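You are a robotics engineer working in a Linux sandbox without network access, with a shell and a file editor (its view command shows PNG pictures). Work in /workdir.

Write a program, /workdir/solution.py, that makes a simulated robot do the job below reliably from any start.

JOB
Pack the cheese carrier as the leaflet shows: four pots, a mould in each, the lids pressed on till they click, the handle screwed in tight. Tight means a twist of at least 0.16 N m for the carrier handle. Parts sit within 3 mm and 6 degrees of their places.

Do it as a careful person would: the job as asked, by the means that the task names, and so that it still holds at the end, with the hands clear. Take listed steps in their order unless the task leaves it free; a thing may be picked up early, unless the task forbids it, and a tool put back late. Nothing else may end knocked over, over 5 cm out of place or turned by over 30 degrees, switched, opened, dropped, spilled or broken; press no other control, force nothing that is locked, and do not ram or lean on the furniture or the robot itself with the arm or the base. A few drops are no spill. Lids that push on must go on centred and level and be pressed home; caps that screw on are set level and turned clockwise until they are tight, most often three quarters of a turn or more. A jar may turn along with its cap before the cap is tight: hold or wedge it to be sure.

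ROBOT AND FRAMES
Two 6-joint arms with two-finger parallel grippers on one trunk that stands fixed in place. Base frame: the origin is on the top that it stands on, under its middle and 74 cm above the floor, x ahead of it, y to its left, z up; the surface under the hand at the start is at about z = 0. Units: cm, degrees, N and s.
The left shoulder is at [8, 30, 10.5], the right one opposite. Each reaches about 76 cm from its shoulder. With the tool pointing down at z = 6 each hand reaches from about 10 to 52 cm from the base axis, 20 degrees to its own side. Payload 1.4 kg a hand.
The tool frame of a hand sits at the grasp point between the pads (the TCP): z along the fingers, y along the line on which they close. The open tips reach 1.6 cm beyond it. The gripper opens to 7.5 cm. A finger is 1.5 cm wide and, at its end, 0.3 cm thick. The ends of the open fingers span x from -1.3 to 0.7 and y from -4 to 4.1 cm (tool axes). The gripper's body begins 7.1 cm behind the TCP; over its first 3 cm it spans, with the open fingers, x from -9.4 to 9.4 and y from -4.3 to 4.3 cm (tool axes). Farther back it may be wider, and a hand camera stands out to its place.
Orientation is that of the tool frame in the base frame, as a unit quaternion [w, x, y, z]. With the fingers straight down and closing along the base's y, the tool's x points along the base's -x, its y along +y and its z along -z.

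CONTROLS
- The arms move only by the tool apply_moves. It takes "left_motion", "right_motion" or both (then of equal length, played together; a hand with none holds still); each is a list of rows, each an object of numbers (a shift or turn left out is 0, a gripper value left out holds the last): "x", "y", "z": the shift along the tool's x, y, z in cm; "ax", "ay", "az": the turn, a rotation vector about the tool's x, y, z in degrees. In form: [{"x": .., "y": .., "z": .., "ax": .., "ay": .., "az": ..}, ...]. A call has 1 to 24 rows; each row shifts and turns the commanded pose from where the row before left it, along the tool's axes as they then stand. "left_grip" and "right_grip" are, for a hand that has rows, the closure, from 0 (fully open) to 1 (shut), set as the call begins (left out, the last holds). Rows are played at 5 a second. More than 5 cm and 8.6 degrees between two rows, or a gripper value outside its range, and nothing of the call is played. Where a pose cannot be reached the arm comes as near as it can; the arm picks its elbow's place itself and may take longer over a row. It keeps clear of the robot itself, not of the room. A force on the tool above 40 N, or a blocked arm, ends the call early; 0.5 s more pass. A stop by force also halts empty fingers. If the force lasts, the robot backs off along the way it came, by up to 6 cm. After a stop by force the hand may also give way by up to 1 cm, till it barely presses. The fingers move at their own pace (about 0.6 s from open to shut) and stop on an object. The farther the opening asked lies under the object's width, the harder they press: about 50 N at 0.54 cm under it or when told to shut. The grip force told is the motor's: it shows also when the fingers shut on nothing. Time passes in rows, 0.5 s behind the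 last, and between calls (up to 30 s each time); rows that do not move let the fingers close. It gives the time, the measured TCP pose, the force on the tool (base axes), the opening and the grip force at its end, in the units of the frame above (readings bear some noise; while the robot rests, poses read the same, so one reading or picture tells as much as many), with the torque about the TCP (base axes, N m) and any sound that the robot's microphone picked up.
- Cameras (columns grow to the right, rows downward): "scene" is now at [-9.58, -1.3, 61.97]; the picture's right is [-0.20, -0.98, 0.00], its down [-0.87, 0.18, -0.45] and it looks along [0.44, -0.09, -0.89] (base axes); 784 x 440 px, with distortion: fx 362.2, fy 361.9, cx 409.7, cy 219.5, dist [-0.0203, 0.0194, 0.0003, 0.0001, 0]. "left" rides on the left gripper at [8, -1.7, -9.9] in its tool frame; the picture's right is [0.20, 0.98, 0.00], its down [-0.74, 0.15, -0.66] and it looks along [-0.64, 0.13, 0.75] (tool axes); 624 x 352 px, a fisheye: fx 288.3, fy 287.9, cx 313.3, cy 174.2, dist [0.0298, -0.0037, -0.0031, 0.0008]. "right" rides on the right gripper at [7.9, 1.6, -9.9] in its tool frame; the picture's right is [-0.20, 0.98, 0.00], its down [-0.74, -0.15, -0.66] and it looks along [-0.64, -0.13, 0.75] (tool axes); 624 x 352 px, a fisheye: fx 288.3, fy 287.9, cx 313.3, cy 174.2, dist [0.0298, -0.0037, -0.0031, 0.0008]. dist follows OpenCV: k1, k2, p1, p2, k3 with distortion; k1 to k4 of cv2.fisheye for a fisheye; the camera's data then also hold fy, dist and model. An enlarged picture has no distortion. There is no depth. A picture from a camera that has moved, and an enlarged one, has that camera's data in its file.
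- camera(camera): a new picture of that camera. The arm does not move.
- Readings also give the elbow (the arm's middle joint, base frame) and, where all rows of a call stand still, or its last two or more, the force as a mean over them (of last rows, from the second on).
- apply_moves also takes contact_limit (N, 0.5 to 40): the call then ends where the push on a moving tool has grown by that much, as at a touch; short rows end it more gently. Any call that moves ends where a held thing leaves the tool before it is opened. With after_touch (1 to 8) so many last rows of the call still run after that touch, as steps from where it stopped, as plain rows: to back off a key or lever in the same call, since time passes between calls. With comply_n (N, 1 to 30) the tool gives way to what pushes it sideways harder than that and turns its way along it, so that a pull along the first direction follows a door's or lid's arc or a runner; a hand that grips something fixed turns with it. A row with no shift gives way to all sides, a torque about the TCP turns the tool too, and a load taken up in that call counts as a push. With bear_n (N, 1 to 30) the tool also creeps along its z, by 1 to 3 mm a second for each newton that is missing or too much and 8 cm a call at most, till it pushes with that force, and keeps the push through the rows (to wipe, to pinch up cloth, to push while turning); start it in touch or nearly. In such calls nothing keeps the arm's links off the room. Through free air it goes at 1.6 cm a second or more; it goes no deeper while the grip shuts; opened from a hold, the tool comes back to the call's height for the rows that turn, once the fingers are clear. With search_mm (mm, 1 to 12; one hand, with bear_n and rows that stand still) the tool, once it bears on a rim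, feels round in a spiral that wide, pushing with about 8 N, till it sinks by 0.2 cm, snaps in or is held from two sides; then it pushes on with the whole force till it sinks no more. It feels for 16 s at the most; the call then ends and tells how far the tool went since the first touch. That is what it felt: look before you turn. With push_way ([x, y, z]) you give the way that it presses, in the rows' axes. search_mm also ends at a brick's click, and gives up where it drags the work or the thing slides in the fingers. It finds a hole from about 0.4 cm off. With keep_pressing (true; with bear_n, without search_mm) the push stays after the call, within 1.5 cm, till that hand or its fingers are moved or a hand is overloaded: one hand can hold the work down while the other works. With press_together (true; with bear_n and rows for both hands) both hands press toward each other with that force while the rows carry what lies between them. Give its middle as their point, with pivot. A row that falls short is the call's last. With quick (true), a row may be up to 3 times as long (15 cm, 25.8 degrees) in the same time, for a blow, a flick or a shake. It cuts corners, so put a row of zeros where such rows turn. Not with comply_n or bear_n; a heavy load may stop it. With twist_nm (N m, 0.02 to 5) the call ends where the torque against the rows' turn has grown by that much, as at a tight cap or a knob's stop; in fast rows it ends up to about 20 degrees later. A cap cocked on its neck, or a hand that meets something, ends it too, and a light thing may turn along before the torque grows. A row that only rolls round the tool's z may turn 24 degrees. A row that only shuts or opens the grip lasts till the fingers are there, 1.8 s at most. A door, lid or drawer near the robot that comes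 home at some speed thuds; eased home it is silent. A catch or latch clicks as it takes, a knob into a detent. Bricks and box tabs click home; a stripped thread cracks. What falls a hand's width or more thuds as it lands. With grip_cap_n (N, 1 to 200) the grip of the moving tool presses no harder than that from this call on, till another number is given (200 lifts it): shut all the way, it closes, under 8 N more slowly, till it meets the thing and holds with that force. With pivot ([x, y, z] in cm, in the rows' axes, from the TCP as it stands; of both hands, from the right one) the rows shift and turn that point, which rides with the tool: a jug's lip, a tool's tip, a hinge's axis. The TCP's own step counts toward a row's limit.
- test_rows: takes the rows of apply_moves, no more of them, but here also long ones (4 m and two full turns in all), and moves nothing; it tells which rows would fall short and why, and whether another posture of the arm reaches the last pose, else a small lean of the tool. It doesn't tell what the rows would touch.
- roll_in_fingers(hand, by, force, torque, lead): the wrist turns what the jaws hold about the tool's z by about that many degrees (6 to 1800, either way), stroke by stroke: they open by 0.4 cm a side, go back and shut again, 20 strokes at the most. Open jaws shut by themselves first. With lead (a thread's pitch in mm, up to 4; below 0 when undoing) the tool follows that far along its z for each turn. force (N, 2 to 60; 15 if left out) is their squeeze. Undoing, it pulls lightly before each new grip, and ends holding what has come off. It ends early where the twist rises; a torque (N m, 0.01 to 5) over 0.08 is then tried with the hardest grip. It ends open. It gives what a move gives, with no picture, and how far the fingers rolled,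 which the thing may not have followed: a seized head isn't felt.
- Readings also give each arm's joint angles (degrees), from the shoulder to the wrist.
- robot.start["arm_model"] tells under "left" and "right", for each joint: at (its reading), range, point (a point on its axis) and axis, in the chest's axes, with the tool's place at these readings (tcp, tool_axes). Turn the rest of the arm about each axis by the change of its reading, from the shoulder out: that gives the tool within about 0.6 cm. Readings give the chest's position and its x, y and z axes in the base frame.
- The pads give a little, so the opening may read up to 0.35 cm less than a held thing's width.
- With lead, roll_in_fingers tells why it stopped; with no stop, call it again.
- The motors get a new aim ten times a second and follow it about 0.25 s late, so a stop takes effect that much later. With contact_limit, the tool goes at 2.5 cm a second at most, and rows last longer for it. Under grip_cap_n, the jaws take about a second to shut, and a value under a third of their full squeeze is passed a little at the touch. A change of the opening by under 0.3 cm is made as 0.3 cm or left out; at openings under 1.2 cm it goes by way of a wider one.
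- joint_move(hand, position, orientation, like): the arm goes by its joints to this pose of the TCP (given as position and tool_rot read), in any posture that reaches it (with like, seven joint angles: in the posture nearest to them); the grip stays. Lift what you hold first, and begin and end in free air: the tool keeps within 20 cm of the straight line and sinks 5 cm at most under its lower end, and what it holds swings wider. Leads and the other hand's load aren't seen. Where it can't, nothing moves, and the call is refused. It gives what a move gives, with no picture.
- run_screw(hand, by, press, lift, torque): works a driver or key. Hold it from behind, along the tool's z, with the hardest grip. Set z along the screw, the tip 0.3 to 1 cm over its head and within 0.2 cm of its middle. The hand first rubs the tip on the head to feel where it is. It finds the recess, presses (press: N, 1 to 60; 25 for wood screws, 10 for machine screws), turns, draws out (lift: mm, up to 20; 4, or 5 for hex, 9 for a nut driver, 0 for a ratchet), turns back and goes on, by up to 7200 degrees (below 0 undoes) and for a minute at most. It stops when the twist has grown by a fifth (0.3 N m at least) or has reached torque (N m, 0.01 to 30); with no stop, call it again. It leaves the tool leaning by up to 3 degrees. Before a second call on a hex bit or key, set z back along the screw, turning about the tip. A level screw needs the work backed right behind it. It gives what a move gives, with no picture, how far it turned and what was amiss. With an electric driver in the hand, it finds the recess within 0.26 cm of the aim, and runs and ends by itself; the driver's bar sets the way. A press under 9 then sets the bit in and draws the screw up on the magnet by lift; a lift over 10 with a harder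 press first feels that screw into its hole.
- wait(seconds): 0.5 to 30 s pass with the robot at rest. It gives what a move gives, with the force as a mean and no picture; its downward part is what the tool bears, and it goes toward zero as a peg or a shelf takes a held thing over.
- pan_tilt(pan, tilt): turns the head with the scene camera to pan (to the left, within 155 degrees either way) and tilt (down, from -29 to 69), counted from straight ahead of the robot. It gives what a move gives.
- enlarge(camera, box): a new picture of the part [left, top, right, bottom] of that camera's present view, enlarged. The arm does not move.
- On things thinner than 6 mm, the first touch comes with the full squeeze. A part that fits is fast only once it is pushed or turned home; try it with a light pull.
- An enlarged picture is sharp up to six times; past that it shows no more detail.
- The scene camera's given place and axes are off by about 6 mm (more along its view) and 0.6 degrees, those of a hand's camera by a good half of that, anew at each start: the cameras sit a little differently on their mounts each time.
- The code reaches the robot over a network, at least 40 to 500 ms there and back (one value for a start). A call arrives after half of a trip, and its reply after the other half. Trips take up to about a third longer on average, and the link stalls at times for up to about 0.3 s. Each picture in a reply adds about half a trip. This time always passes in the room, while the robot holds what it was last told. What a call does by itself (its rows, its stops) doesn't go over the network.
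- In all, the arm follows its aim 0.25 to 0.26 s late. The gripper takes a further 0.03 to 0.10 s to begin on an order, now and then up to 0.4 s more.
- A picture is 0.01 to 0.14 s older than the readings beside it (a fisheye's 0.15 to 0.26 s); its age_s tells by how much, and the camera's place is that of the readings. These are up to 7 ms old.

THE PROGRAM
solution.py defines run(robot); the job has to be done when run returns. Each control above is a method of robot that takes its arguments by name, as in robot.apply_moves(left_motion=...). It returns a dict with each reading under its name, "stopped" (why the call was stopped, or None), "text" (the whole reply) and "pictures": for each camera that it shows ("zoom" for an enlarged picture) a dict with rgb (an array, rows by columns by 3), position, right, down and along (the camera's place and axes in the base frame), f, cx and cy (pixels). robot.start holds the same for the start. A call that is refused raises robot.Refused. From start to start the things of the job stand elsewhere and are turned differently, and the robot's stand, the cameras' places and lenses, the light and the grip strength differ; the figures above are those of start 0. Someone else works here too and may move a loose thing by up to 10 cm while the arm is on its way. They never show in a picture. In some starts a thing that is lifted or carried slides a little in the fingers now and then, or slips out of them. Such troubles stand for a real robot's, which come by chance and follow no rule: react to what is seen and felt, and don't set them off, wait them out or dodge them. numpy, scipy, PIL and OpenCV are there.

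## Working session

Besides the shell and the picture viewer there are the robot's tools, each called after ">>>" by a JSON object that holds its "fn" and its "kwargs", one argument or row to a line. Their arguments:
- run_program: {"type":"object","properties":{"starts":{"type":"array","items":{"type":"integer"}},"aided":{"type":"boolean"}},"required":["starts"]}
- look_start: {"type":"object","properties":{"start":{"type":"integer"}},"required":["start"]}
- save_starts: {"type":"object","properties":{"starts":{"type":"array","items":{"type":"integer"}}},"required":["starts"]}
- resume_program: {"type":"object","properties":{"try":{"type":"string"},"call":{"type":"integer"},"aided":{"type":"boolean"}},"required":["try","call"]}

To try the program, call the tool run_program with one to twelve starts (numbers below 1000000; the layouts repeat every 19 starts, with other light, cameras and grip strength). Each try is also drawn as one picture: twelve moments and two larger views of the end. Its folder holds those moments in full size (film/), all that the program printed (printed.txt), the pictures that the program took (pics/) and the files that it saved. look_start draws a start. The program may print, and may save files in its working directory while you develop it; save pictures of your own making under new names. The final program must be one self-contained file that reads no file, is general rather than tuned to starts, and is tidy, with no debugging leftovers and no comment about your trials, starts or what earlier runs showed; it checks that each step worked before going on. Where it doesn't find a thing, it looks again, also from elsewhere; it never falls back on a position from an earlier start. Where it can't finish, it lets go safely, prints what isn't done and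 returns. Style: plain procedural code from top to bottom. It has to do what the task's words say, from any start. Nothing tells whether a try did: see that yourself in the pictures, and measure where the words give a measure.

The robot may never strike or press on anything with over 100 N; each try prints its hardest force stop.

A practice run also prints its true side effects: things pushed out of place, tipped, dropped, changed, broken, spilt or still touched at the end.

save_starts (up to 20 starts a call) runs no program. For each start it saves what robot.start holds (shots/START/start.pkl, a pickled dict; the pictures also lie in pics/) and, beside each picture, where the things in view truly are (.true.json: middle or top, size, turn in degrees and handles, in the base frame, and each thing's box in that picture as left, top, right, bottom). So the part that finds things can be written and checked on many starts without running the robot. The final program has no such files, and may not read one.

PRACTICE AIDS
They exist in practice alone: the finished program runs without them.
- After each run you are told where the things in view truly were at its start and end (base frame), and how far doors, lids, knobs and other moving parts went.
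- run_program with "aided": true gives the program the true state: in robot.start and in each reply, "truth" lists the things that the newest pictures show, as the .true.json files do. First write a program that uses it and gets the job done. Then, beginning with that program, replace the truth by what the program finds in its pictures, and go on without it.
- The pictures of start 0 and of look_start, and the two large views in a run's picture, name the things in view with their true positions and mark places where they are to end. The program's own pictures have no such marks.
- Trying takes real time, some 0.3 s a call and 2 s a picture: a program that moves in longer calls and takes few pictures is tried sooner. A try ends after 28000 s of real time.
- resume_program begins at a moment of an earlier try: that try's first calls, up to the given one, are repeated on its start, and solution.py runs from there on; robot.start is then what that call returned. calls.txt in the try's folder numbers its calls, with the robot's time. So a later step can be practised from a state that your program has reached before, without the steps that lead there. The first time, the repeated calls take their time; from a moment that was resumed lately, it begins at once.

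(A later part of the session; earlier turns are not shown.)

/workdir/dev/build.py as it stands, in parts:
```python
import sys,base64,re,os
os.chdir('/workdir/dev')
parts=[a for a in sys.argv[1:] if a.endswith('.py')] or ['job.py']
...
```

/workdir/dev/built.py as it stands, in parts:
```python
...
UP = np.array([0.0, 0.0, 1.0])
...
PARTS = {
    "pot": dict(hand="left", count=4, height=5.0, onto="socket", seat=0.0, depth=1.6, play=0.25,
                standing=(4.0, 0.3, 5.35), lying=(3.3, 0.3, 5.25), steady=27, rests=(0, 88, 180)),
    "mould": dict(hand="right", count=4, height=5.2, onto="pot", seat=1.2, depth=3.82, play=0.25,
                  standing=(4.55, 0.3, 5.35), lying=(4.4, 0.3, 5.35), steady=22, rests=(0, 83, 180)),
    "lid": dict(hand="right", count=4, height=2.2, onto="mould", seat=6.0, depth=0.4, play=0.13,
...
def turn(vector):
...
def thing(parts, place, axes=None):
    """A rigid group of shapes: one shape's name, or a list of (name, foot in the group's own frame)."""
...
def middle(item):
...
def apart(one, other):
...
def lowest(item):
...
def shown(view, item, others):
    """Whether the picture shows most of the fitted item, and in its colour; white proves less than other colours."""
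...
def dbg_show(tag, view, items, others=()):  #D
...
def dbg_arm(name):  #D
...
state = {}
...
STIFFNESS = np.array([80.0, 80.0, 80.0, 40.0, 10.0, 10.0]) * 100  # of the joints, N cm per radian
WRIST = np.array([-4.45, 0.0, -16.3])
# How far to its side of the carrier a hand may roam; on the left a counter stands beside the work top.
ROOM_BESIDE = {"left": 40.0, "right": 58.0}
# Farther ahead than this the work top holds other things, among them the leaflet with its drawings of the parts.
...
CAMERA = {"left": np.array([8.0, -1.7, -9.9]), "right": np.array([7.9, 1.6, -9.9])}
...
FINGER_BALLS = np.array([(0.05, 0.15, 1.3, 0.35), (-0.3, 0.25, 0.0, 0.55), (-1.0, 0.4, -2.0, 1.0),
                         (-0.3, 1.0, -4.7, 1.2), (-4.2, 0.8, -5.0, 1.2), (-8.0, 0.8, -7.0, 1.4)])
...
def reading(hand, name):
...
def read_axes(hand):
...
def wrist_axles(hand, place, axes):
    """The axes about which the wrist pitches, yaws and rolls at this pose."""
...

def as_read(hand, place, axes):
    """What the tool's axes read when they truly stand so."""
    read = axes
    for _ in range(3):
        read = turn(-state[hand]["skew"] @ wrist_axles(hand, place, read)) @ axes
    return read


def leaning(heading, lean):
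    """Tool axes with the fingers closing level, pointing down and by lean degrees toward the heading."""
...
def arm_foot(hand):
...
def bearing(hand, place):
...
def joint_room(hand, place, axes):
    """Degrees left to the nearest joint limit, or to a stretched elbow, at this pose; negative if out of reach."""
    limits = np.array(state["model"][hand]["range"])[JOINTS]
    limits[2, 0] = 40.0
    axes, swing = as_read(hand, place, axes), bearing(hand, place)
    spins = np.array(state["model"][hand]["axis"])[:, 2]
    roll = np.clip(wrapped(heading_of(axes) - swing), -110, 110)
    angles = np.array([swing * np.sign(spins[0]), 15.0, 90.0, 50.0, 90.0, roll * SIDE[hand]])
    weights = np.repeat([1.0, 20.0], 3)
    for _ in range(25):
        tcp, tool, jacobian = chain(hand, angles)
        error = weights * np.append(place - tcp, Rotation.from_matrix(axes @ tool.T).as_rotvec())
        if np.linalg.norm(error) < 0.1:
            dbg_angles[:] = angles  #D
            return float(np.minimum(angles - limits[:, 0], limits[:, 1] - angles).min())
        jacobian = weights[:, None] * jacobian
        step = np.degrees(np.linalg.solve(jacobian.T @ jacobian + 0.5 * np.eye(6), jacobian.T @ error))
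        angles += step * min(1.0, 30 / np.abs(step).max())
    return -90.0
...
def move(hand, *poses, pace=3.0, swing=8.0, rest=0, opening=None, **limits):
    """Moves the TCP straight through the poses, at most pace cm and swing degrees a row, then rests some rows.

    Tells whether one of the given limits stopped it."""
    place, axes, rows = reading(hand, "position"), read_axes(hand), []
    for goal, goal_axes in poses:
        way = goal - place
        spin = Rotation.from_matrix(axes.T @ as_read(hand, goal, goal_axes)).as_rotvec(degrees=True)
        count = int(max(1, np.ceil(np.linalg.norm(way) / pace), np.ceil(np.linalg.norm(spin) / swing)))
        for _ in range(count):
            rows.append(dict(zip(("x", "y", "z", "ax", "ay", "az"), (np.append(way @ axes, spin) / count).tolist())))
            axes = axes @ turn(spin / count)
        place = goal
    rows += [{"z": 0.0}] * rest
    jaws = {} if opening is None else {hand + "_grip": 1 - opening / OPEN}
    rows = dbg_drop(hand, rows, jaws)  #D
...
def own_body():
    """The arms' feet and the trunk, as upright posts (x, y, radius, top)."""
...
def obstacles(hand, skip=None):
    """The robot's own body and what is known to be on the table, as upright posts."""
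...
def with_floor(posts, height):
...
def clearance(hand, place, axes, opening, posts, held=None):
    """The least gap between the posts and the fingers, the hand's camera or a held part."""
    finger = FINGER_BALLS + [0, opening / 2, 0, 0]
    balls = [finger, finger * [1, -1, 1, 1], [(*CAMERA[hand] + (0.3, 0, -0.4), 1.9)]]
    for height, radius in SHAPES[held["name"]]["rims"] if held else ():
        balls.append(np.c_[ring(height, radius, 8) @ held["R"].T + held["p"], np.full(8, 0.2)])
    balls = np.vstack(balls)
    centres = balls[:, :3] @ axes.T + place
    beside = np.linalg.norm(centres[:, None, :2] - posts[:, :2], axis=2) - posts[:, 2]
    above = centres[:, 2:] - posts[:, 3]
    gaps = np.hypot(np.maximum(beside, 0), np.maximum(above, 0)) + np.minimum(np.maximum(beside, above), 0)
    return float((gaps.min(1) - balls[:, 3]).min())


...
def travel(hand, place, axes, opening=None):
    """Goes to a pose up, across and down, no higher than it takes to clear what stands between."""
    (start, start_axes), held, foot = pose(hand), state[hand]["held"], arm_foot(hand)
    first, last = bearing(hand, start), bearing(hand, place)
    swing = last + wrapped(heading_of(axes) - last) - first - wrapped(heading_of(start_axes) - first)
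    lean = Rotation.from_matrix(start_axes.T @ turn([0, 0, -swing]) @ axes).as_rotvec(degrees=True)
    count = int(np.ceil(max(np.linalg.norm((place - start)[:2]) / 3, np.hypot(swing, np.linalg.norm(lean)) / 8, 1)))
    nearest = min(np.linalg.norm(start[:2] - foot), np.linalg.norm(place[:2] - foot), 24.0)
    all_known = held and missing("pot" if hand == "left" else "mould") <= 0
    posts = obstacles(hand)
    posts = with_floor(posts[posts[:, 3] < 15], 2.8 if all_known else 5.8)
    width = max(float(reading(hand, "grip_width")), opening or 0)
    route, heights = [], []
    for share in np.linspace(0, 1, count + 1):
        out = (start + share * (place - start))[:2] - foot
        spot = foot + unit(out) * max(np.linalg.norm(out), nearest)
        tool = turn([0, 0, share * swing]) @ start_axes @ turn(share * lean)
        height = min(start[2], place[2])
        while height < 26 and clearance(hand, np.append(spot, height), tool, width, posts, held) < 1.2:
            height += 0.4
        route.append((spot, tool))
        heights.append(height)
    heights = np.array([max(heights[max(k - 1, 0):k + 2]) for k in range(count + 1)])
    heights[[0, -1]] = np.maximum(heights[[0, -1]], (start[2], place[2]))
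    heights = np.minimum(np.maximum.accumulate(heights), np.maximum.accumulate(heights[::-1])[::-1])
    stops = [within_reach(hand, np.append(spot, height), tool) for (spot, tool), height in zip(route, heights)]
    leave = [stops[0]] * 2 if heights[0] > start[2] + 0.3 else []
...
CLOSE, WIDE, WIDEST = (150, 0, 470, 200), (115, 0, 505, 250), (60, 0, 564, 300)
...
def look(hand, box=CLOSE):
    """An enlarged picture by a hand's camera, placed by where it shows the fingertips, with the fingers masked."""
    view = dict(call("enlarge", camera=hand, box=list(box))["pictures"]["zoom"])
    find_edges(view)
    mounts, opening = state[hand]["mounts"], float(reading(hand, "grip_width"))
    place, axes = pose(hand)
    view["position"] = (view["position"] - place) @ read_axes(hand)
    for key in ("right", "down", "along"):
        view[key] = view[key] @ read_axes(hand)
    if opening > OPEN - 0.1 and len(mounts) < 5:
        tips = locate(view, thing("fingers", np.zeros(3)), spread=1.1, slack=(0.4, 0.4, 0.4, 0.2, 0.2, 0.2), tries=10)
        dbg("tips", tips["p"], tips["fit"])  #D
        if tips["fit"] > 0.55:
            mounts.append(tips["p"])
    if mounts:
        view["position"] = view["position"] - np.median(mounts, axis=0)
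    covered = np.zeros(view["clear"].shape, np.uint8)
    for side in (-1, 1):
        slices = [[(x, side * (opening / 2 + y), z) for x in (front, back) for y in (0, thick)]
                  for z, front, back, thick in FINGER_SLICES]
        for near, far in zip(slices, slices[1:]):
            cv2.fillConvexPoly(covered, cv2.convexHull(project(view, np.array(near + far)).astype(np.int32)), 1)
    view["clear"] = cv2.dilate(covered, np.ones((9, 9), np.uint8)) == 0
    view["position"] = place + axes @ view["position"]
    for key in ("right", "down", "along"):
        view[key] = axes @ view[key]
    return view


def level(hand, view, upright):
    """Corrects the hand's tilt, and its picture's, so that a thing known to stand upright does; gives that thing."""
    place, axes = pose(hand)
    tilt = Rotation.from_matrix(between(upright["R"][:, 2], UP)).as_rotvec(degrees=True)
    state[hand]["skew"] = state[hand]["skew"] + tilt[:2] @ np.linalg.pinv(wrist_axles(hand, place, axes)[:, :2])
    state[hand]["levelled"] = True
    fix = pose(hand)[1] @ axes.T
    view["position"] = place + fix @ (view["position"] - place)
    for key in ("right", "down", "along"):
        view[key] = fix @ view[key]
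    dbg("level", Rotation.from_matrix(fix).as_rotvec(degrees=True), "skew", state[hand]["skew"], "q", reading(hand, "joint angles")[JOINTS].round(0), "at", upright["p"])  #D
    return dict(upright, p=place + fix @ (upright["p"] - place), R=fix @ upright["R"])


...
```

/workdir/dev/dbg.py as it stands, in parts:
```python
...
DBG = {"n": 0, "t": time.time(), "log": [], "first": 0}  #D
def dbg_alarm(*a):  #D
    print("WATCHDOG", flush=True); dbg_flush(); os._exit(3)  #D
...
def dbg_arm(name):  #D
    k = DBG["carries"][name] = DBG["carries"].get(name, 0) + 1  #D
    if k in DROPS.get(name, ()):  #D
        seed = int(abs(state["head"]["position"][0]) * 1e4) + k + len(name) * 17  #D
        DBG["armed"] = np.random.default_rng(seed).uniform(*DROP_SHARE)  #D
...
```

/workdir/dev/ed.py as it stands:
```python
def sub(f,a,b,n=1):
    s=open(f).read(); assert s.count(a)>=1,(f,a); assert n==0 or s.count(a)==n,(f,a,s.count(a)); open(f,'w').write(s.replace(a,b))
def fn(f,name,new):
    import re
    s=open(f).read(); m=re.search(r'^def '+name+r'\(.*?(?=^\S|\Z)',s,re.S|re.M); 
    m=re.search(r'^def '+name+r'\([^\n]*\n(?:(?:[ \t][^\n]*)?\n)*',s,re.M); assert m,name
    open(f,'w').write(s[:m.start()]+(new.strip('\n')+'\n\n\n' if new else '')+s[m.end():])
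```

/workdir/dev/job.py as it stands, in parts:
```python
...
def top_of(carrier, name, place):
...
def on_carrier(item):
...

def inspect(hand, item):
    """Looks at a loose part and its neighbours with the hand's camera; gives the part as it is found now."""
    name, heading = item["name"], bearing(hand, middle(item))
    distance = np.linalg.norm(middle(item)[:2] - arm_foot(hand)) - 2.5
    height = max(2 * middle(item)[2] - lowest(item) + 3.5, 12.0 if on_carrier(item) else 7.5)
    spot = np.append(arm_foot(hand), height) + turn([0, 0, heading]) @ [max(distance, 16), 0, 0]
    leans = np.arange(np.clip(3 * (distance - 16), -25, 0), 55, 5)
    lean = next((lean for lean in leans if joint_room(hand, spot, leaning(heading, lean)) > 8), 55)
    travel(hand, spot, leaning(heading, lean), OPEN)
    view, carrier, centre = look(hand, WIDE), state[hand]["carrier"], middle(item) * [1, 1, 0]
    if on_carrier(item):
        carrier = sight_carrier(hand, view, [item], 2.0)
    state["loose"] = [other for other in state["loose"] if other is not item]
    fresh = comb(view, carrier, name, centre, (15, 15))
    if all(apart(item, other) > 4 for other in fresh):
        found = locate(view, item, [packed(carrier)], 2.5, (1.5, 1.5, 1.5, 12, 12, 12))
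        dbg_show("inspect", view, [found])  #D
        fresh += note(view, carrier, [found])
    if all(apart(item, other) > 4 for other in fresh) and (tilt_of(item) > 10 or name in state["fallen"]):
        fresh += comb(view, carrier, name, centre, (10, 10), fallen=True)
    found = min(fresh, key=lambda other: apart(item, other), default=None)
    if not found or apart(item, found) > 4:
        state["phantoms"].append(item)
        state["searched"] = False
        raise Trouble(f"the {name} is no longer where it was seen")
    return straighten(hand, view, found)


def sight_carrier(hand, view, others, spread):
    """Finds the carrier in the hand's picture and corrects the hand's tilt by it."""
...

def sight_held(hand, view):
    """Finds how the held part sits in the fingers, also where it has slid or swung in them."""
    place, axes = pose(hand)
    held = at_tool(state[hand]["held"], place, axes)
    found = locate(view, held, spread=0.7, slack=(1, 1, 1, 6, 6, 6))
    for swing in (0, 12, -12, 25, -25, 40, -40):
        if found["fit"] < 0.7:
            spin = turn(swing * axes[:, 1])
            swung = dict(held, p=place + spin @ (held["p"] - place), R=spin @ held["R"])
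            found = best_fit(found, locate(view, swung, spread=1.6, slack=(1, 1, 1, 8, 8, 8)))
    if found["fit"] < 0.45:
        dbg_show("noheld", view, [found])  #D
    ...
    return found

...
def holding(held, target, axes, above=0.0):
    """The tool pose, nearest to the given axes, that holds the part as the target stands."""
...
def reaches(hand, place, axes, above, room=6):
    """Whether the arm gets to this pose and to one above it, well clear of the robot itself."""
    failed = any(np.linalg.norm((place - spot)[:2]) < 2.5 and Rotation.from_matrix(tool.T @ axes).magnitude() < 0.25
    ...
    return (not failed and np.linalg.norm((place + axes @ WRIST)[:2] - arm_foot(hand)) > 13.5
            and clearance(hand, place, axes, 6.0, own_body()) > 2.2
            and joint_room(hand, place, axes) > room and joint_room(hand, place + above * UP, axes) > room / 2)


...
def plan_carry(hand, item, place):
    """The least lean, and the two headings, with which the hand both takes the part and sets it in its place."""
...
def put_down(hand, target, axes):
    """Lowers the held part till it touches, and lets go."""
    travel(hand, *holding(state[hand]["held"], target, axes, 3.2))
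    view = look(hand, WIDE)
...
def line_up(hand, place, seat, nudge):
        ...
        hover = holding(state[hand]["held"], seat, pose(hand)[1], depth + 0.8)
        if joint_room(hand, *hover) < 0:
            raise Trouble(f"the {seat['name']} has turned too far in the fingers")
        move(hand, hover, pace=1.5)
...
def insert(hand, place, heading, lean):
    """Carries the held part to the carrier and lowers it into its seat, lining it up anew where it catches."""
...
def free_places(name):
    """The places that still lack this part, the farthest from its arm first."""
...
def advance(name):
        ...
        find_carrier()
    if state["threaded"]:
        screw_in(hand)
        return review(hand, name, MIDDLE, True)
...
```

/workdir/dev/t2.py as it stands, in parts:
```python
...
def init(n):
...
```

```bash
cd /workdir/dev; cat > /tmp/e.py <<'E'
import sys; sys.path.insert(0,'/workdir/dev')
from ed import *
sub('arm.py','''WRIST = np.array([-4.45, 0.0, -16.3])
''','''WRIST = np.array([-4.45, 0.0, -16.3])
PITCH_LEVER = 23.8
''')
fn('arm.py','pose','''
def droop(hand, place, axes):
    """How far the wrist's skew in pitch shifts a leaning tool, compared with one that points straight down."""
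    return np.radians(state[hand]["skew"][0]) * PITCH_LEVER * np.cross(wrist_axles(hand, place, axes)[0], axes[:, 2] + UP)


def pose(hand):
    """The TCP's place and the tool's axes, corrected by the wrist's skew that its camera has shown."""
    place, axes = reading(hand, "position"), read_axes(hand)
    axes = turn(state[hand]["skew"] @ wrist_axles(hand, place, axes)) @ axes
    return place + droop(hand, place, axes), axes
''')
fn('arm.py','as_read','''
def as_read(hand, place, axes):
    """What the tool's place and axes read when it truly stands so."""
    spot, read = place, axes
    for _ in range(3):
        spot = place - droop(hand, spot, axes)
        read = turn(-state[hand]["skew"] @ wrist_axles(hand, spot, read)) @ axes
    return spot, read
''')
sub('arm.py','''    axes, swing = as_read(hand, place, axes), bearing(hand, place)''','''    (place, axes), swing = as_read(hand, place, axes), bearing(hand, place)''')
sub('arm.py','''    for goal, goal_axes in poses:
        way = goal - place
        spin = Rotation.from_matrix(axes.T @ as_read(hand, goal, goal_axes)).as_rotvec(degrees=True)''','''    for goal, goal_axes in (as_read(hand, *each) for each in poses):
        way = goal - place
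        spin = Rotation.from_matrix(axes.T @ goal_axes).as_rotvec(degrees=True)''')
sub('arm.py','''    view["position"] = (view["position"] - place) @ read_axes(hand)''','''    view["position"] = (view["position"] - reading(hand, "position")) @ read_axes(hand)''')
sub('arm.py','''    fix = pose(hand)[1] @ axes.T
    view["position"] = place + fix @ (view["position"] - place)''','''    new_place, fix = pose(hand)[0], pose(hand)[1] @ axes.T
    view["position"] = new_place + fix @ (view["position"] - place)''')
sub('arm.py','p=place + fix @ (upright["p"] - place)','p=new_place + fix @ (upright["p"] - place)')
sub('arm.py','''    """The least gap between the posts and the fingers, the hand's camera or a held part."""
    finger = FINGER_BALLS + [0, opening / 2, 0, 0]
    balls = [finger, finger * [1, -1, 1, 1], [(*CAMERA[hand] + (0.3, 0, -0.4), 1.9)]]
''','''    """The least gap between the posts and the hand's camera, its fingers (if an opening is given) or a held part."""
    balls = [[(*CAMERA[hand] + (0.3, 0, -0.4), 1.9)]]
    balls += [(FINGER_BALLS + [0, opening / 2, 0, 0]) * [1, side, 1, 1] for side in (1, -1) if opening]
''')
sub('arm.py','''    posts = with_floor(posts[posts[:, 3] < 15], 2.8 if all_known else 5.8)
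''','''    table = state[hand]["carrier"]["p"][2] if state[hand]["carrier"] else 0
    posts = with_floor(posts[posts[:, 3] < 15], table + (2.6 if all_known else 5.8))
''')
sub('arm.py','''        height = min(start[2], place[2])
        while height < 26 and clearance(hand, np.append(spot, height), tool, width, posts, held) < 1.2:''','''        height = start[2] + share * (place[2] - start[2])
        while height < 26 and clearance(hand, np.append(spot, height), tool, width, posts, held) < 1.5:''')
sub('job.py','''def inspect(hand, item):
    """Looks at a loose part and its neighbours with the hand's camera; gives the part as it is found now."""
    name, heading = item["name"], bearing(hand, middle(item))
    distance = np.linalg.norm(middle(item)[:2] - arm_foot(hand)) - 2.5
    height = max(2 * middle(item)[2] - lowest(item) + 3.5, 12.0 if on_carrier(item) else 7.5)
    spot =''','''def look_over(hand, target, height):
    """A wide picture by the open hand, held at this height nearly over the target."""
    heading, distance = bearing(hand, target), np.linalg.norm(target[:2] - arm_foot(hand)) - 2.5
    spot =''')
sub('job.py','''    view, carrier, centre = look(hand, WIDE), state[hand]["carrier"], middle(item) * [1, 1, 0]
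''','''    return look(hand, WIDE)


def inspect(hand, item):
    """Looks at a loose part and its neighbours with the hand's camera; gives the part as it is found now."""
    name, carrier, centre = item["name"], state[hand]["carrier"], middle(item) * [1, 1, 0]
    view = look_over(hand, centre, max(2 * middle(item)[2] - lowest(item) + 3.5, 12.0 if on_carrier(item) else 7.5))
''')
sub('job.py','''    if state["threaded"]:
        screw_in''','''    if state[hand]["carrier"] is state["carrier"]:
        view = look_over(hand, state["carrier"]["p"], 11.0 if name == "pot" else 13.0 if name != "handle" else 17.0)
        for spread in (3.5, 0.6):
            sight_carrier(hand, view, [], spread)
        dbg_show("visit", view, [state[hand]["carrier"]])  #D
    if state["threaded"]:
        screw_in''')
sub('job.py','''        if joint_room(hand, *hover) < 0:
''','''        home = holding(state[hand]["held"], seat, hover[1])
        if joint_room(hand, *hover) < -4 or clearance(hand, *home, None, with_floor(obstacles(hand), 1.4)) < 0.3:
''')
E
python /tmp/e.py; grep -n "as_read\|reading(hand, \"position\")" arm.py job.py | cut -c1-140; python build.py test; python lint.py built.py
```

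```text
arm.py:61:    place, axes = reading(hand, "position"), read_axes(hand)
arm.py:66:def as_read(hand, place, axes):
arm.py:114:    (place, axes), swing = as_read(hand, place, axes), bearing(hand, place)
arm.py:136:    place, axes, rows = reading(hand, "position"), read_axes(hand), []
arm.py:137:    for goal, goal_axes in (as_read(hand, *each) for each in poses):
arm.py:153:            state["fallen"][name] = reading(hand, "position")
arm.py:161:        if any("out of reach" in key for key in reply) and np.linalg.norm(reading(hand, "position") - place) > 1.5:
arm.py:349:    view["position"] = (view["position"] - reading(hand, "position")) @ read_axes(hand)
unused local a in dbg_alarm
unused local view in dbg_truth
unused globals {'run'}
long lines [47, 490, 824, 1115, 1117, 1161, 1299, 1306]
```

```bash
cd /workdir/dev; cat > /tmp/e.py <<'E'
import sys; sys.path.insert(0,'/workdir/dev')
from ed import *
sub('job.py','''        view = look_over(hand, state["carrier"]["p"], 11.0 if name == "pot" else 13.0 if name != "handle" else 17.0)
        for spread in (3.5, 0.6):
            sight_carrier(hand, view, [], spread)
        dbg_show("visit", view, [state[hand]["carrier"]])  #D
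''','''        visit_carrier(hand)
''')
sub('job.py','''def sight_held(hand, view):''','''def visit_carrier(hand):
    """Looks at the carrier with the empty hand, to learn where it stands by that arm's own readings."""
    top = max([top_of(state["carrier"], name, place) for name, place in state["placed"]], default=4.0)
    view = look_over(hand, state["carrier"]["p"], top + 7)
    for spread in (3.5, 0.6):
        sight_carrier(hand, view, [], spread)
    dbg_show("visit", view, [state[hand]["carrier"]])  #D


def sight_held(hand, view):''')
sub('job.py','''            and clearance(hand, place, axes, 6.0, own_body()) > 2.2
''','''            and clearance(hand, place, axes, 6.0, own_body()) > 2.2
            and clearance(hand, place, axes, None, obstacles(hand)) > 0.7
''')
sub('job.py','''    """Whether the arm gets to this pose and to one above it, well clear of the robot itself."""''','''    """Whether the arm gets to this pose and to one above it, clear of the robot and with room for the camera."""''')
sub('job.py','''    travel(hand, *holding(state[hand]["held"], target, axes, 3.2))''','''    dbg_arm("r" + target["name"])  #D
    travel(hand, *holding(state[hand]["held"], target, axes, 3.2))''')
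E
python /tmp/e.py; python build.py test; cat > t13.py <<'E'
from t2 import *
for n in range(19):
    T=init(n); out=[]; t0=time.time()
    for h in S.SIDE: S.state[h]['carrier']=dict(S.state['carrier'],p=S.state['carrier']['p']+[0,0,.5])
    its={k:[S.thing(k,[*t['centre'][:2],1.0]) for t in T if t['name']=='cheese '+k] for k in('pot','mould','lid')}
    S.state['loose']=sum(its.values(),[])
    for k in its:
        h=S.PARTS[k]['hand']; o=[]
        for it in sorted(its[k],key=lambda i:S.apart(i,S.state['carrier'])):
            pl=S.free_places(k)[0]
            try: o.append(S.plan_carry(h,it,pl)[0])
            except S.Trouble as e: o.append('X')
            S.state['placed'].append((k,pl)); S.state['loose']=[x for x in S.state['loose'] if x is not it]
        out.append(o)
    print(n,out,round(time.time()-t0,1))
E
timeout 280 python t13.py; timeout 280 python t5.py | cut -c1-230 | grep -E "89'|can"
```

```text
BEGAN 06:56:19
0 [[25, 15, 15, 15], [15, 15, 15, 15], [15, 15, 15, 15]] 0.3
1 [[15, 15, 15, 15], [30, 20, 15, 15], [30, 20, 15, 15]] 0.9
2 [[40, 35, 30, 15], [15, 15, 15, 15], [15, 15, 15, 15]] 1.7
3 [[15, 15, 15, 15], [25, 20, 15, 15], [25, 15, 15, 15]] 0.6
4 [[40, 35, 25, 15], [15, 15, 15, 15], [15, 15, 15, 15]] 1.5
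5 [[15, 15, 15, 15], [15, 15, 15, 15], [15, 15, 15, 15]] 0.1
6 [[15, 15, 15, 15], [30, 20, 15, 15], [25, 15, 15, 15]] 0.7
7 [[15, 15, 15, 15], [25, 15, 15, 15], [25, 15, 15, 15]] 0.5
8 [[15, 15, 15, 15], [25, 15, 15, 15], [25, 15, 15, 15]] 0.5
9 [[15, 15, 15, 15], [25, 15, 15, 15], [25, 15, 15, 15]] 0.4
10 [[15, 15, 15, 15], [30, 20, 15, 15], [30, 20, 15, 15]] 0.9
11 [[25, 15, 15, 15], [15, 15, 15, 15], [15, 15, 15, 15]] 0.3
12 [[25, 15, 15, 15], [15, 15, 15, 15], [15, 15, 15, 15]] 0.3
13 [[15, 15, 15, 15], [25, 15, 15, 15], [25, 15, 15, 15]] 0.4
14 [[15, 15, 15, 15], [30, 20, 15, 15], [25, 15, 15, 15]] 0.7
15 [[15, 15, 15, 15], [25, 15, 15, 15], [25, 15, 15, 15]] 0.5
16 [[15, 15, 15, 15], [25, 15, 15, 15], [25, 15, 15, 15]] 0.5
17 [[15, 15, 15, 15], [25, 15, 15, 15], [25, 15, 15, 15]] 0.5
18 [[40, 35, 25, 15], [15, 15, 15, 15], [15, 15, 15, 15]] 1.5
1 [35.1  4.4] [21.3, -37.2, 2.0] 167.0 89 [0.4, 3.6] 8 :: ['l-25 r9>89', 'l-25 r-129>0', '20.0'] ['l-25 r17>0', '20.0'] 
2 [ 34.3 -15.4] [3.5, -49.6, 1.5] -100.0 89 [-0.1, 3.0] 8 :: ['l-25 r-3>0', '15.0'] ['l-10 r-2>89', 'l-25 r-128>0', '15.0'] 
4 [ 32.3 -16. ] [10.5, -48.3, 1.5] -115.0 89 [-0.1, 3.0] 8 :: ['l-25 r-51>0', '15.0'] ['l0 r-30>89', 'l-25 r-127>0', '15.0'] 
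6 [33.7  4.4] [25.0, -38.1, 2.0] -21.0 90 [0.5, 3.5] 8 :: ['l-25 r2>0', '15.0'] ['l-10 r1>89', 'l-25 r-128>0', '15.0'] 
8 [32.3  4. ] [22.5, -37.2, 2.1] 173.0 89 [0.5, 3.6] 8 :: ['l-20 r12>89', 'l-25 r-129>0', '15.0'] ['l-25 r23>0', '15.0'] 
11 [32.7 -5.9] [9.8, -46.7, 1.5] -100.0 89 [-0.1, 3.0] 8 :: ['l-25 r-32>0', '15.0'] ['l-10 r-17>89', 'l-25 r-128>0', '15.0'] 
13 [32.3  4. ] [18.0, -26.7, 1.9] 179.0 85 [-0.1, 3.8] 8 :: ["the handle lies where the hand can't right it"] ['l-25 r-27>0', '15.0'] 
14 [34.   4.4] [17.8, -25.4, 1.8] -122.0 85 [-0.3, 4.0] 8 :: ["the handle lies where the hand can't right it"] ['l-25 r56>0', '15.0'] 
15 [32.5  4.1] [18.2, -34.2, 1.9] 103.0 85 [-0.3, 4.0] 8 :: ['l-30 r-42>89', 'l-25 r-129>0', '15.0'] ['l-25 r-81>0', '15.0'] 
16 [32.3  4. ] [23.3, -38.1, 2.1] -8.0 91 [0.6, 3.7] 8 :: ['l-25 r23>0', '15.0'] ['l-15 r13>89', 'l-25 r-129>0', '15.0'] 
18 [ 32.3 -16. ] [4.6, -49.6, 1.5] -125.0 89 [-0.1, 3.0] 8 :: ['l-25 r-41>0', '15.0'] ['l0 r-24>89', 'l-25 r-128>0', '15.0'] 
```

```bash
cd /workdir/dev; python - <<'E'
from ed import *
sub('dbg.py','''def dbg_alarm(*a):  #D''','''import builtins  #D
def print(*a, **k):  #D
    if __name__ == "built": return builtins.print(*a, **k)  #D
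    with open("log.txt", "a") as f: builtins.print(*a, file=f)  #D
    if str(a[0]).startswith(("Trouble", "Not done", "The carrier", "WATCHDOG")): builtins.print(*a, **k)  #D
def dbg_alarm(*a):  #D''')
sub('dbg.py','''    if k in DROPS.get(name, ()):  #D''','''    if DROPS.get("random") and "done" not in DROPS:  #D
        g = np.random.default_rng(int(abs(state["head"]["position"][1]) * 1e4) + DROPS["random"])  #D
        DROPS.update({"done": 1, "pot": (int(g.integers(1, 8)),), "mould": (int(g.integers(1, 5)),), "lid": (int(g.integers(1, 5)),), ("handle", "rhandle")[int(g.integers(2))]: (1,)})  #D
        print("DROPS", DROPS)  #D
    if k in DROPS.get(name, ()):  #D''')
E
DROPS='{"random":1}' python build.py 7000
```

```text
(no output)
```

>>> {"fn": "run_program", "kwargs": {
  "starts": [220,229,232,236,238,240,244,246],
  "aided": true
}}

```text
start 220: the program ran to its end; ended at 882 s after 517 calls; force stops 0; side effects: none; picture: runs/017_start220/film.png
truly, at the start (base frame, cm): cheese carrier middle [32.7, -5.9, 1.9], turned -91.0 degrees; cheese pot middle [37.8, 33.4, 3.1], turned 29.0 degrees; cheese mould middle [39.8, -20.9, 3.2], turned -90.0 degrees; cheese pot middle [39.1, 25.7, 3.1], turned -90.0 degrees; cheese mould middle [39.8, -29.3, 3.2], turned -90.0 degrees; cheese pot middle [39.1, 17.3, 3.1], turned -90.0 degrees; cheese mould middle [39.8, -37.7, 3.2], turned -90.0 degrees; cheese pot middle [39.1, 8.9, 3.1], turned -90.0 degrees; cheese mould middle [39.8, -46.1, 3.2], turned -90.0 degrees; cheese lid middle [31.3, -20.9, 1.7], turned -90.0 degrees; cheese lid middle [31.3, -29.3, 1.7], turned -90.0 degrees; cheese lid middle [31.3, -37.7, 1.7], turned -90.0 degrees; cheese lid middle [31.3, -46.1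, 1.7], turned -90.0 degrees; carrier handle middle [9.8, -46.7, 1.5], turned -100.0 degrees; steel tray middle [39.1, 21.5, 0.7], turned -90.0 degrees; steel tray middle [31.8, -33.5, 0.7], turned -90.0 degrees
truly, at the end (base frame, cm): cheese carrier middle [32.7, -5.9, 1.9], turned -91.0 degrees; cheese pot middle [28.5, -1.5, 3.9], turned -36.0 degrees; cheese mould middle [37.3, -1.4, 5.2], turned -64.0 degrees; cheese pot middle [37.3, -1.5, 3.9], turned -117.0 degrees; cheese mould middle [37.2, -10.4, 5.2], turned -58.0 degrees; cheese pot middle [28.3, -10.3, 3.9], turned -132.0 degrees; cheese mould middle [28.5, -1.5, 5.2], turned 136.0 degrees; cheese pot middle [37.1, -10.4, 3.9], turned -111.0 degrees; cheese mould middle [28.4, -10.3, 5.2], turned -22.0 degrees; cheese lid middle [37.3, -1.4, 8.5], turned -68.0 degrees; cheese lid middle [37.2, -10.4, 8.5], turned -59.0 degrees; cheese lid middle [28.5, -1.5, 8.5], turned -25.0 degrees; cheese lid middle [28.4, -10.3, 8.5], turned -14.0 degrees; carrier handle middle [32.7, -5.9, 8.3], turned -90.0 degrees; steel tray middle [31.8, -33.5, 0.7], turned -90.0 degrees; steel tray middle [39.1, 21.5, 0.7], turned -90.0 degrees
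Trouble: the mould slipped out of the fingers
Trouble: the mould is no longer where it was seen
Trouble: the fingers met something beside the mould
Trouble: the fingers met something beside the mould
Trouble: the lid slipped out of the fingers
Trouble: the handle slipped out of the fingers
Trouble: the handle is no longer where it was seen
The carrier is packed.

start 229: the program ran to its end; ended at 1158 s after 654 calls; force stops 0; side effects: none; picture: runs/017_start229/film.png
truly, at the start (base frame, cm): cheese carrier middle [35.1, 4.4, 1.9], turned -92.0 degrees; cheese pot middle [40.7, 43.5, 3.1], turned 94.0 degrees; cheese mould middle [39.8, -10.9, 3.2], turned -90.0 degrees; cheese pot middle [39.1, 35.7, 3.1], turned -90.0 degrees; cheese mould middle [39.8, -19.3, 3.2], turned -90.0 degrees; cheese pot middle [39.1, 27.3, 3.1], turned -90.0 degrees; cheese mould middle [39.8, -27.7, 3.2], turned -90.0 degrees; cheese pot middle [39.1, 18.9, 3.1], turned -90.0 degrees; cheese mould middle [39.8, -36.1, 3.2], turned -90.0 degrees; cheese lid middle [31.3, -10.9, 1.7], turned -90.0 degrees; cheese lid middle [31.3, -19.3, 1.7], turned -90.0 degrees; cheese lid middle [31.3, -27.7, 1.7], turned -90.0 degrees; cheese lid middle [31.3, -36.1, 1.7], turned -90.0 degrees; carrier handle middle [21.3, -37.2, 2.0], turned 167.0 degrees; steel tray middle [39.1, 31.5, 0.7], turned -90.0 degrees; steel tray middle [31.8, -23.5, 0.7], turned -90.0 degrees
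truly, at the end (base frame, cm): cheese carrier middle [35.1, 4.5, 1.9], turned -92.0 degrees; cheese pot middle [31.0, 9.1, 3.9], turned 29.0 degrees; cheese mould middle [39.8, 8.8, 5.2], turned -71.0 degrees; cheese pot middle [30.6, 0.3, 3.9], turned -164.0 degrees; cheese mould middle [31.1, 9.1, 5.2], turned 60.0 degrees; cheese pot middle [39.7, 8.8, 3.9], turned -118.0 degrees; cheese mould middle [39.4, 0.0, 5.2], turned -54.0 degrees; cheese pot middle [39.3, -0.1, 3.9], turned -118.0 degrees; cheese mould middle [30.6, 0.4, 5.2], turned -27.0 degrees; cheese lid middle [39.8, 8.8, 8.5], turned -78.0 degrees; cheese lid middle [30.6, 0.4, 8.5], turned 129.0 degrees; cheese lid middle [39.4, 0.0, 8.5], turned -51.0 degrees; cheese lid middle [31.1, 9.1, 8.5], turned -18.0 degrees; carrier handle middle [35.1, 4.5, 8.3], turned -62.0 degrees; steel tray middle [39.1, 31.5, 0.7], turned -90.0 degrees; steel tray middle [33.1, -23.6, 0.7], turned -88.0 degrees
Trouble: the pot slipped out of the fingers
Trouble: the mould slipped out of the fingers
Trouble: the lid slipped out of the fingers
Trouble: the fingers met something beside the lid
Trouble: the lid is no longer where it was seen
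Trouble: the lid is no longer where it was seen
Trouble: the lid is no longer where it was seen
Trouble: the handle slipped out of the fingers
The carrier is packed.

start 232: the program ran to its end; ended at 407 s after 218 calls; force stops 0; side effects: none; picture: runs/017_start232/film.png
truly, at the start (base frame, cm): cheese carrier middle [32.3, -16.0, 1.9], turned -90.0 degrees; cheese pot middle [37.9, 25.1, 3.1], turned 147.0 degrees; cheese mould middle [39.8, -30.9, 3.2], turned -90.0 degrees; cheese pot middle [39.1, 15.7, 3.1], turned -90.0 degrees; cheese mould middle [39.8, -39.3, 3.2], turned -90.0 degrees; cheese pot middle [39.1, 7.3, 3.1], turned -90.0 degrees; cheese mould middle [39.8, -47.7, 3.2], turned -90.0 degrees; cheese pot middle [39.1, -1.1, 3.1], turned -90.0 degrees; cheese mould middle [39.8, -56.1, 3.2], turned -90.0 degrees; cheese lid middle [31.3, -30.9, 1.7], turned -90.0 degrees; cheese lid middle [25.0, -39.5, 1.7], turned -12.0 degrees; cheese lid middle [31.3, -47.7, 1.7], turned -90.0 degrees; cheese lid middle [31.3, -56.1, 1.7], turned -90.0 degrees; carrier handle middle [10.5, -48.3, 1.5], turned -115.0 degrees; blue t-shirt middle [56.9, 21.6, 3.3], its own corners (two of the hem, then the upper outer ends) [[50.4, 21.4, 0.1], [55.8, 21.0, 0.1], [60.5, 11.8, 0.1], [51.6, 28.9, 0.1]], the middle of its top edge [63.6, 20.5, 0.2], 18% lying open; steel tray middle [39.1, 11.5, 0.7], turned -90.0 degrees
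truly, at the end (base frame, cm): cheese carrier middle [32.3, -16.0, 1.9], turned -90.0 degrees; cheese pot middle [27.0, 36.9, 2.5], turned 76.0 degrees; cheese mould middle [17.4, -14.4, 2.5], turned 17.0 degrees; cheese pot middle [27.9, -20.4, 3.9], turned -135.0 degrees; cheese mould middle [37.7, -26.0, 3.9], turned -68.0 degrees; cheese pot middle [36.7, -20.3, 3.9], turned -114.0 degrees; cheese mould middle [39.8, -47.7, 3.2], turned -90.0 degrees; cheese pot middle [17.0, -13.0, 2.6], turned 15.0 degrees; cheese mould middle [39.8, -56.1, 3.2], turned -90.0 degrees; cheese lid middle [31.3, -30.9, 1.7], turned -90.0 degrees; cheese lid middle [25.0, -39.5, 1.7], turned -12.0 degrees; cheese lid middle [31.3, -47.7, 1.7], turned -90.0 degrees; cheese lid middle [31.3, -56.1, 1.7], turned -90.0 degrees; carrier handle middle [10.5, -48.3, 1.5], turned -115.0 degrees; steel tray middle [31.8, -43.5, 0.7], turned -90.0 degrees; steel tray middle [39.1, 11.5, 0.7], turned -90.0 degrees
Trouble: the pot slipped out of the fingers
Trouble: the carrier is no longer where it was seen
Trouble: the pot is no longer where it was seen
Trouble: the mould slipped out of the fingers
Trouble: the mould is no longer where it was seen
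Trouble: the mould is no longer where it was seen
Trouble: the mould is no longer where it was seen
Trouble: the mould is no longer where it was seen
Not done: 3 mould, 4 lid, 1 handle

start 236: the program ran to its end; ended at 807 s after 458 calls; force stops 0; side effects: none; picture: runs/017_start236/film.png
truly, at the start (base frame, cm): cheese carrier middle [32.3, 4.0, 1.9], turned -90.0 degrees; cheese pot middle [39.1, 44.1, 3.1], turned -90.0 degrees; cheese mould middle [39.8, -10.9, 3.2], turned -90.0 degrees; cheese pot middle [39.1, 35.7, 3.1], turned -90.0 degrees; cheese mould middle [39.8, -19.3, 3.2], turned -90.0 degrees; cheese pot middle [39.1, 27.3, 3.1], turned -90.0 degrees; cheese mould middle [39.8, -27.7, 3.2], turned -90.0 degrees; cheese pot middle [39.1, 18.9, 3.1], turned -90.0 degrees; cheese mould middle [39.8, -36.1, 3.2], turned -90.0 degrees; cheese lid middle [31.3, -10.9, 1.7], turned -90.0 degrees; cheese lid middle [31.3, -19.3, 1.7], turned -90.0 degrees; cheese lid middle [31.3, -27.7, 1.7], turned -90.0 degrees; cheese lid middle [31.3, -36.1, 1.7], turned -90.0 degrees; carrier handle middle [22.5, -37.2, 2.1], turned 173.0 degrees; steel tray middle [39.1, 31.5, 0.7], turned -90.0 degrees; steel tray middle [31.8, -23.5, 0.7], turned -90.0 degrees
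truly, at the end (base frame, cm): cheese carrier middle [32.3, 4.0, 1.9], turned -90.0 degrees; cheese pot middle [28.0, 8.5, 3.9], turned -155.0 degrees; cheese mould middle [36.8, 8.5, 5.2], turned -69.0 degrees; cheese pot middle [27.9, -0.3, 3.9], turned -155.0 degrees; cheese mould middle [28.0, 8.5, 5.2], turned -46.0 degrees; cheese pot middle [36.7, 8.4, 3.9], turned -120.0 degrees; cheese mould middle [36.9, -0.4, 5.2], turned -52.0 degrees; cheese pot middle [36.8, -0.4, 3.9], turned -116.0 degrees; cheese mould middle [27.9, -0.2, 5.2], turned -29.0 degrees; cheese lid middle [36.8, 8.5, 8.5], turned -75.0 degrees; cheese lid middle [28.0, 8.5, 8.5], turned -54.0 degrees; cheese lid middle [36.9, -0.4, 8.5], turned -52.0 degrees; cheese lid middle [27.9, -0.2, 8.5], turned -24.0 degrees; carrier handle middle [32.1, 10.9, 2.2], turned 165.0 degrees; steel tray middle [31.7, -23.5, 0.7], turned -90.0 degrees; steel tray middle [39.1, 31.5, 0.7], turned -90.0 degrees
Trouble: the mould slipped out of the fingers
Trouble: the lid slipped out of the fingers
Trouble: the handle slipped out of the fingers
Trouble: the handle is no longer where it was seen
Trouble: the handle is no longer where it was seen
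Trouble: no handle is to be seen
Trouble: the handle is no longer where it was seen
Trouble: no handle is to be seen
Trouble: no handle is to be seen
Trouble: no handle is to be seen
Not done: 1 handle

start 238: the program ran to its end; ended at 761 s after 485 calls; force stops 0; side effects: none; picture: runs/017_start238/film.png
truly, at the start (base frame, cm): cheese carrier middle [34.9, 4.7, 1.9], turned -91.0 degrees; cheese pot middle [37.1, 45.0, 3.1], turned -14.0 degrees; cheese mould middle [39.8, -10.9, 3.2], turned -90.0 degrees; cheese pot middle [39.1, 35.7, 3.1], turned -90.0 degrees; cheese mould middle [39.8, -19.3, 3.2], turned -90.0 degrees; cheese pot middle [39.1, 27.3, 3.1], turned -90.0 degrees; cheese mould middle [39.8, -27.7, 3.2], turned -90.0 degrees; cheese pot middle [39.1, 18.9, 3.1], turned -90.0 degrees; cheese mould middle [39.8, -36.1, 3.2], turned -90.0 degrees; cheese lid middle [31.3, -10.9, 1.7], turned -90.0 degrees; cheese lid middle [31.3, -19.3, 1.7], turned -90.0 degrees; cheese lid middle [31.3, -27.7, 1.7], turned -90.0 degrees; cheese lid middle [31.3, -36.1, 1.7], turned -90.0 degrees; carrier handle middle [23.1, -33.4, 2.0], turned -108.0 degrees; steel tray middle [39.1, 31.5, 0.7], turned -90.0 degrees; steel tray middle [31.8, -23.5, 0.7], turned -90.0 degrees
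truly, at the end (base frame, cm): cheese carrier middle [34.9, 4.7, 1.9], turned -91.0 degrees; cheese pot middle [30.6, 9.2, 3.9], turned -77.0 degrees; cheese mould middle [39.5, 9.0, 5.2], turned -71.0 degrees; cheese pot middle [30.5, 0.3, 3.9], turned -142.0 degrees; cheese mould middle [30.6, 9.2, 5.2], turned -48.0 degrees; cheese pot middle [39.4, 9.0, 3.9], turned -118.0 degrees; cheese mould middle [39.4, 0.3, 5.2], turned -57.0 degrees; cheese pot middle [39.3, 0.3, 3.9], turned -113.0 degrees; cheese mould middle [30.6, 0.3, 5.2], turned -32.0 degrees; cheese lid middle [39.5, 9.0, 8.5], turned -77.0 degrees; cheese lid middle [30.6, 9.2, 8.5], turned -55.0 degrees; cheese lid middle [39.4, 0.3, 8.5], turned -56.0 degrees; cheese lid middle [30.6, 0.3, 8.5], turned -30.0 degrees; carrier handle middle [34.9, 4.7, 8.3], turned -27.0 degrees; steel tray middle [31.8, -23.5, 0.7], turned -90.0 degrees; steel tray middle [39.0, 31.5, 0.7], turned -90.0 degrees
Trouble: the pot slipped out of the fingers
Trouble: the mould slipped out of the fingers
Trouble: the lid slipped out of the fingers
Trouble: the handle slipped out of the fingers
Trouble: the handle slipped out of the fingers
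The carrier is packed.

start 240: the program ran to its end; ended at 782 s after 480 calls; force stops 0; side effects: none; picture: runs/017_start240/film.png
truly, at the start (base frame, cm): cheese carrier middle [32.3, -6.0, 1.9], turned -90.0 degrees; cheese pot middle [39.1, 34.1, 3.1], turned -90.0 degrees; cheese mould middle [39.8, -20.9, 3.2], turned -90.0 degrees; cheese pot middle [39.1, 25.7, 3.1], turned -90.0 degrees; cheese mould middle [39.8, -29.3, 3.2], turned -90.0 degrees; cheese pot middle [39.1, 17.3, 3.1], turned -90.0 degrees; cheese mould middle [39.8, -37.7, 3.2], turned -90.0 degrees; cheese pot middle [39.1, 8.9, 3.1], turned -90.0 degrees; cheese mould middle [38.4, -46.1, 3.2], turned -95.0 degrees; cheese lid middle [31.3, -20.9, 1.7], turned -90.0 degrees; cheese lid middle [31.3, -29.3, 1.7], turned -90.0 degrees; cheese lid middle [31.3, -37.7, 1.7], turned -90.0 degrees; cheese lid middle [31.3, -46.1, 1.7], turned -90.0 degrees; carrier handle middle [13.6, -41.1, 1.5], turned -146.0 degrees; steel tray middle [39.1, 21.5, 0.7], turned -90.0 degrees; steel tray middle [31.8, -33.5, 0.7], turned -90.0 degrees
truly, at the end (base frame, cm): cheese carrier middle [32.3, -6.0, 1.9], turned -90.0 degrees; cheese pot middle [28.0, -1.6, 3.9], turned -153.0 degrees; cheese mould middle [36.8, -1.5, 5.2], turned -64.0 degrees; cheese pot middle [36.7, -1.5, 3.9], turned -129.0 degrees; cheese mould middle [36.9, -10.4, 5.2], turned -65.0 degrees; cheese pot middle [28.0, -10.3, 3.9], turned -132.0 degrees; cheese mould middle [28.1, -1.6, 5.2], turned -26.0 degrees; cheese pot middle [36.8, -10.4, 3.9], turned -113.0 degrees; cheese mould middle [28.1, -10.3, 5.2], turned -31.0 degrees; cheese lid middle [36.8, -1.5, 8.5], turned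 -69.0 degrees; cheese lid middle [36.9, -10.4, 8.5], turned -61.0 degrees; cheese lid middle [28.1, -1.6, 8.5], turned -24.0 degrees; cheese lid middle [28.1, -10.3, 8.5], turned -21.0 degrees; carrier handle middle [32.3, -6.0, 8.3], turned 39.0 degrees; steel tray middle [31.8, -33.5, 0.7], turned -90.0 degrees; steel tray middle [39.1, 21.5, 0.7], turned -90.0 degrees
Trouble: the pot slipped out of the fingers
Trouble: the mould slipped out of the fingers
Trouble: the lid slipped out of the fingers
Trouble: the handle is no longer where it was seen
Trouble: the handle slipped out of the fingers
Trouble: the handle is no longer where it was seen
The carrier is packed.

start 244: the program ran to its end; ended at 860 s after 460 calls; force stops 0; side effects: none; picture: runs/017_start244/film.png
truly, at the start (base frame, cm): cheese carrier middle [32.3, 4.0, 1.9], turned -90.0 degrees; cheese pot middle [39.1, 44.1, 3.1], turned -90.0 degrees; cheese mould middle [39.8, -10.9, 3.2], turned -90.0 degrees; cheese pot middle [39.1, 35.7, 3.1], turned -90.0 degrees; cheese mould middle [39.8, -19.3, 3.2], turned -90.0 degrees; cheese pot middle [39.1, 27.3, 3.1], turned -90.0 degrees; cheese mould middle [41.4, -28.6, 3.2], turned -15.0 degrees; cheese pot middle [39.1, 18.9, 3.1], turned -90.0 degrees; cheese mould middle [39.8, -36.1, 3.2], turned -90.0 degrees; cheese lid middle [31.3, -10.9, 1.7], turned -90.0 degrees; cheese lid middle [31.3, -19.3, 1.7], turned -90.0 degrees; cheese lid middle [31.3, -27.7, 1.7], turned -90.0 degrees; cheese lid middle [31.3, -36.1, 1.7], turned -90.0 degrees; carrier handle middle [23.3, -38.1, 2.1], turned -8.0 degrees; steel tray middle [39.1, 31.5, 0.7], turned -90.0 degrees; steel tray middle [31.8, -23.5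, 0.7], turned -90.0 degrees
truly, at the end (base frame, cm): cheese carrier middle [32.3, 4.0, 1.9], turned -90.0 degrees; cheese pot middle [28.0, 8.5, 3.9], turned -157.0 degrees; cheese mould middle [36.8, 8.5, 5.2], turned -71.0 degrees; cheese pot middle [27.9, -0.4, 3.9], turned -154.0 degrees; cheese mould middle [28.0, 8.5, 5.2], turned -47.0 degrees; cheese pot middle [36.8, 8.4, 3.9], turned -118.0 degrees; cheese mould middle [36.9, -0.4, 5.2], turned 13.0 degrees; cheese pot middle [36.8, -0.4, 3.9], turned -116.0 degrees; cheese mould middle [28.0, -0.3, 5.2], turned -25.0 degrees; cheese lid middle [36.8, 8.5, 8.5], turned -76.0 degrees; cheese lid middle [28.0, 8.5, 8.5], turned -53.0 degrees; cheese lid middle [36.9, -0.4, 8.5], turned -53.0 degrees; cheese lid middle [28.0, -0.3, 8.5], turned -39.0 degrees; carrier handle middle [32.3, 4.0, 8.3], turned -68.0 degrees; steel tray middle [31.8, -23.5, 0.7], turned -90.0 degrees; steel tray middle [39.1, 31.5, 0.7], turned -90.0 degrees
Trouble: the mould slipped out of the fingers
Trouble: the lid slipped out of the fingers
Trouble: the handle slipped out of the fingers
The carrier is packed.

start 246: the program ran to its end; ended at 413 s after 208 calls; force stops 0; side effects: none; picture: runs/017_start246/film.png
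truly, at the start (base frame, cm): cheese carrier middle [32.3, -16.0, 1.9], turned -90.0 degrees; cheese pot middle [37.1, 23.6, 3.1], turned -95.0 degrees; cheese mould middle [39.8, -30.9, 3.2], turned -90.0 degrees; cheese pot middle [39.1, 15.7, 3.1], turned -90.0 degrees; cheese mould middle [39.8, -39.3, 3.2], turned -90.0 degrees; cheese pot middle [39.1, 7.3, 3.1], turned -90.0 degrees; cheese mould middle [39.8, -47.7, 3.2], turned -90.0 degrees; cheese pot middle [39.1, -1.1, 3.1], turned -90.0 degrees; cheese mould middle [39.8, -56.1, 3.2], turned -90.0 degrees; cheese lid middle [31.3, -30.9, 1.7], turned -90.0 degrees; cheese lid middle [31.3, -39.3, 1.7], turned -90.0 degrees; cheese lid middle [25.4, -48.2, 1.7], turned 113.0 degrees; cheese lid middle [31.3, -56.1, 1.7], turned -90.0 degrees; carrier handle middle [4.6, -49.6, 1.5], turned -125.0 degrees; blue t-shirt middle [56.9, 21.6, 3.3], its own corners (two of the hem, then the upper outer ends) [[50.4, 21.4, 0.1], [55.8, 21.0, 0.1], [60.5, 11.8, 0.1], [51.6, 28.9, 0.1]], the middle of its top edge [63.6, 20.5, 0.2], 18% lying open; steel tray middle [39.1, 11.5, 0.7], turned -90.0 degrees
truly, at the end (base frame, cm): cheese carrier middle [32.3, -16.0, 1.9], turned -90.0 degrees; cheese pot middle [27.8, -11.6, 3.9], turned -146.0 degrees; cheese mould middle [36.6, -11.6, 5.2], turned -58.0 degrees; cheese pot middle [36.6, -11.7, 3.9], turned -121.0 degrees; cheese mould middle [36.8, -20.4, 5.2], turned 1.0 degrees; cheese pot middle [27.9, -20.5, 3.9], turned -123.0 degrees; cheese mould middle [27.8, -11.6, 5.2], turned -22.0 degrees; cheese pot middle [36.7, -20.4, 3.9], turned -106.0 degrees; cheese mould middle [39.8, -56.1, 3.2], turned -90.0 degrees; cheese lid middle [31.3,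 -30.9, 1.7], turned -90.0 degrees; cheese lid middle [31.3, -39.3, 1.7], turned -90.0 degrees; cheese lid middle [25.4, -48.2, 1.7], turned 113.0 degrees; cheese lid middle [31.3, -56.1, 1.7], turned -90.0 degrees; carrier handle middle [4.6, -49.6, 1.5], turned -125.0 degrees; steel tray middle [31.8, -43.5, 0.7], turned -90.0 degrees; steel tray middle [39.0, 11.5, 0.7], turned -90.0 degrees
Trouble: the pot slipped out of the fingers
Trouble: the mould slipped out of the fingers
Trouble: the mould is no longer where it was seen
Trouble: the mould is no longer where it was seen
Trouble: the mould is no longer where it was seen
Trouble: the mould is no longer where it was seen
Trouble: the mould is no longer where it was seen
Trouble: the mould is no longer where it was seen
Trouble: the mould is no longer where it was seen
Not done: 1 mould, 4 lid, 1 handle
```

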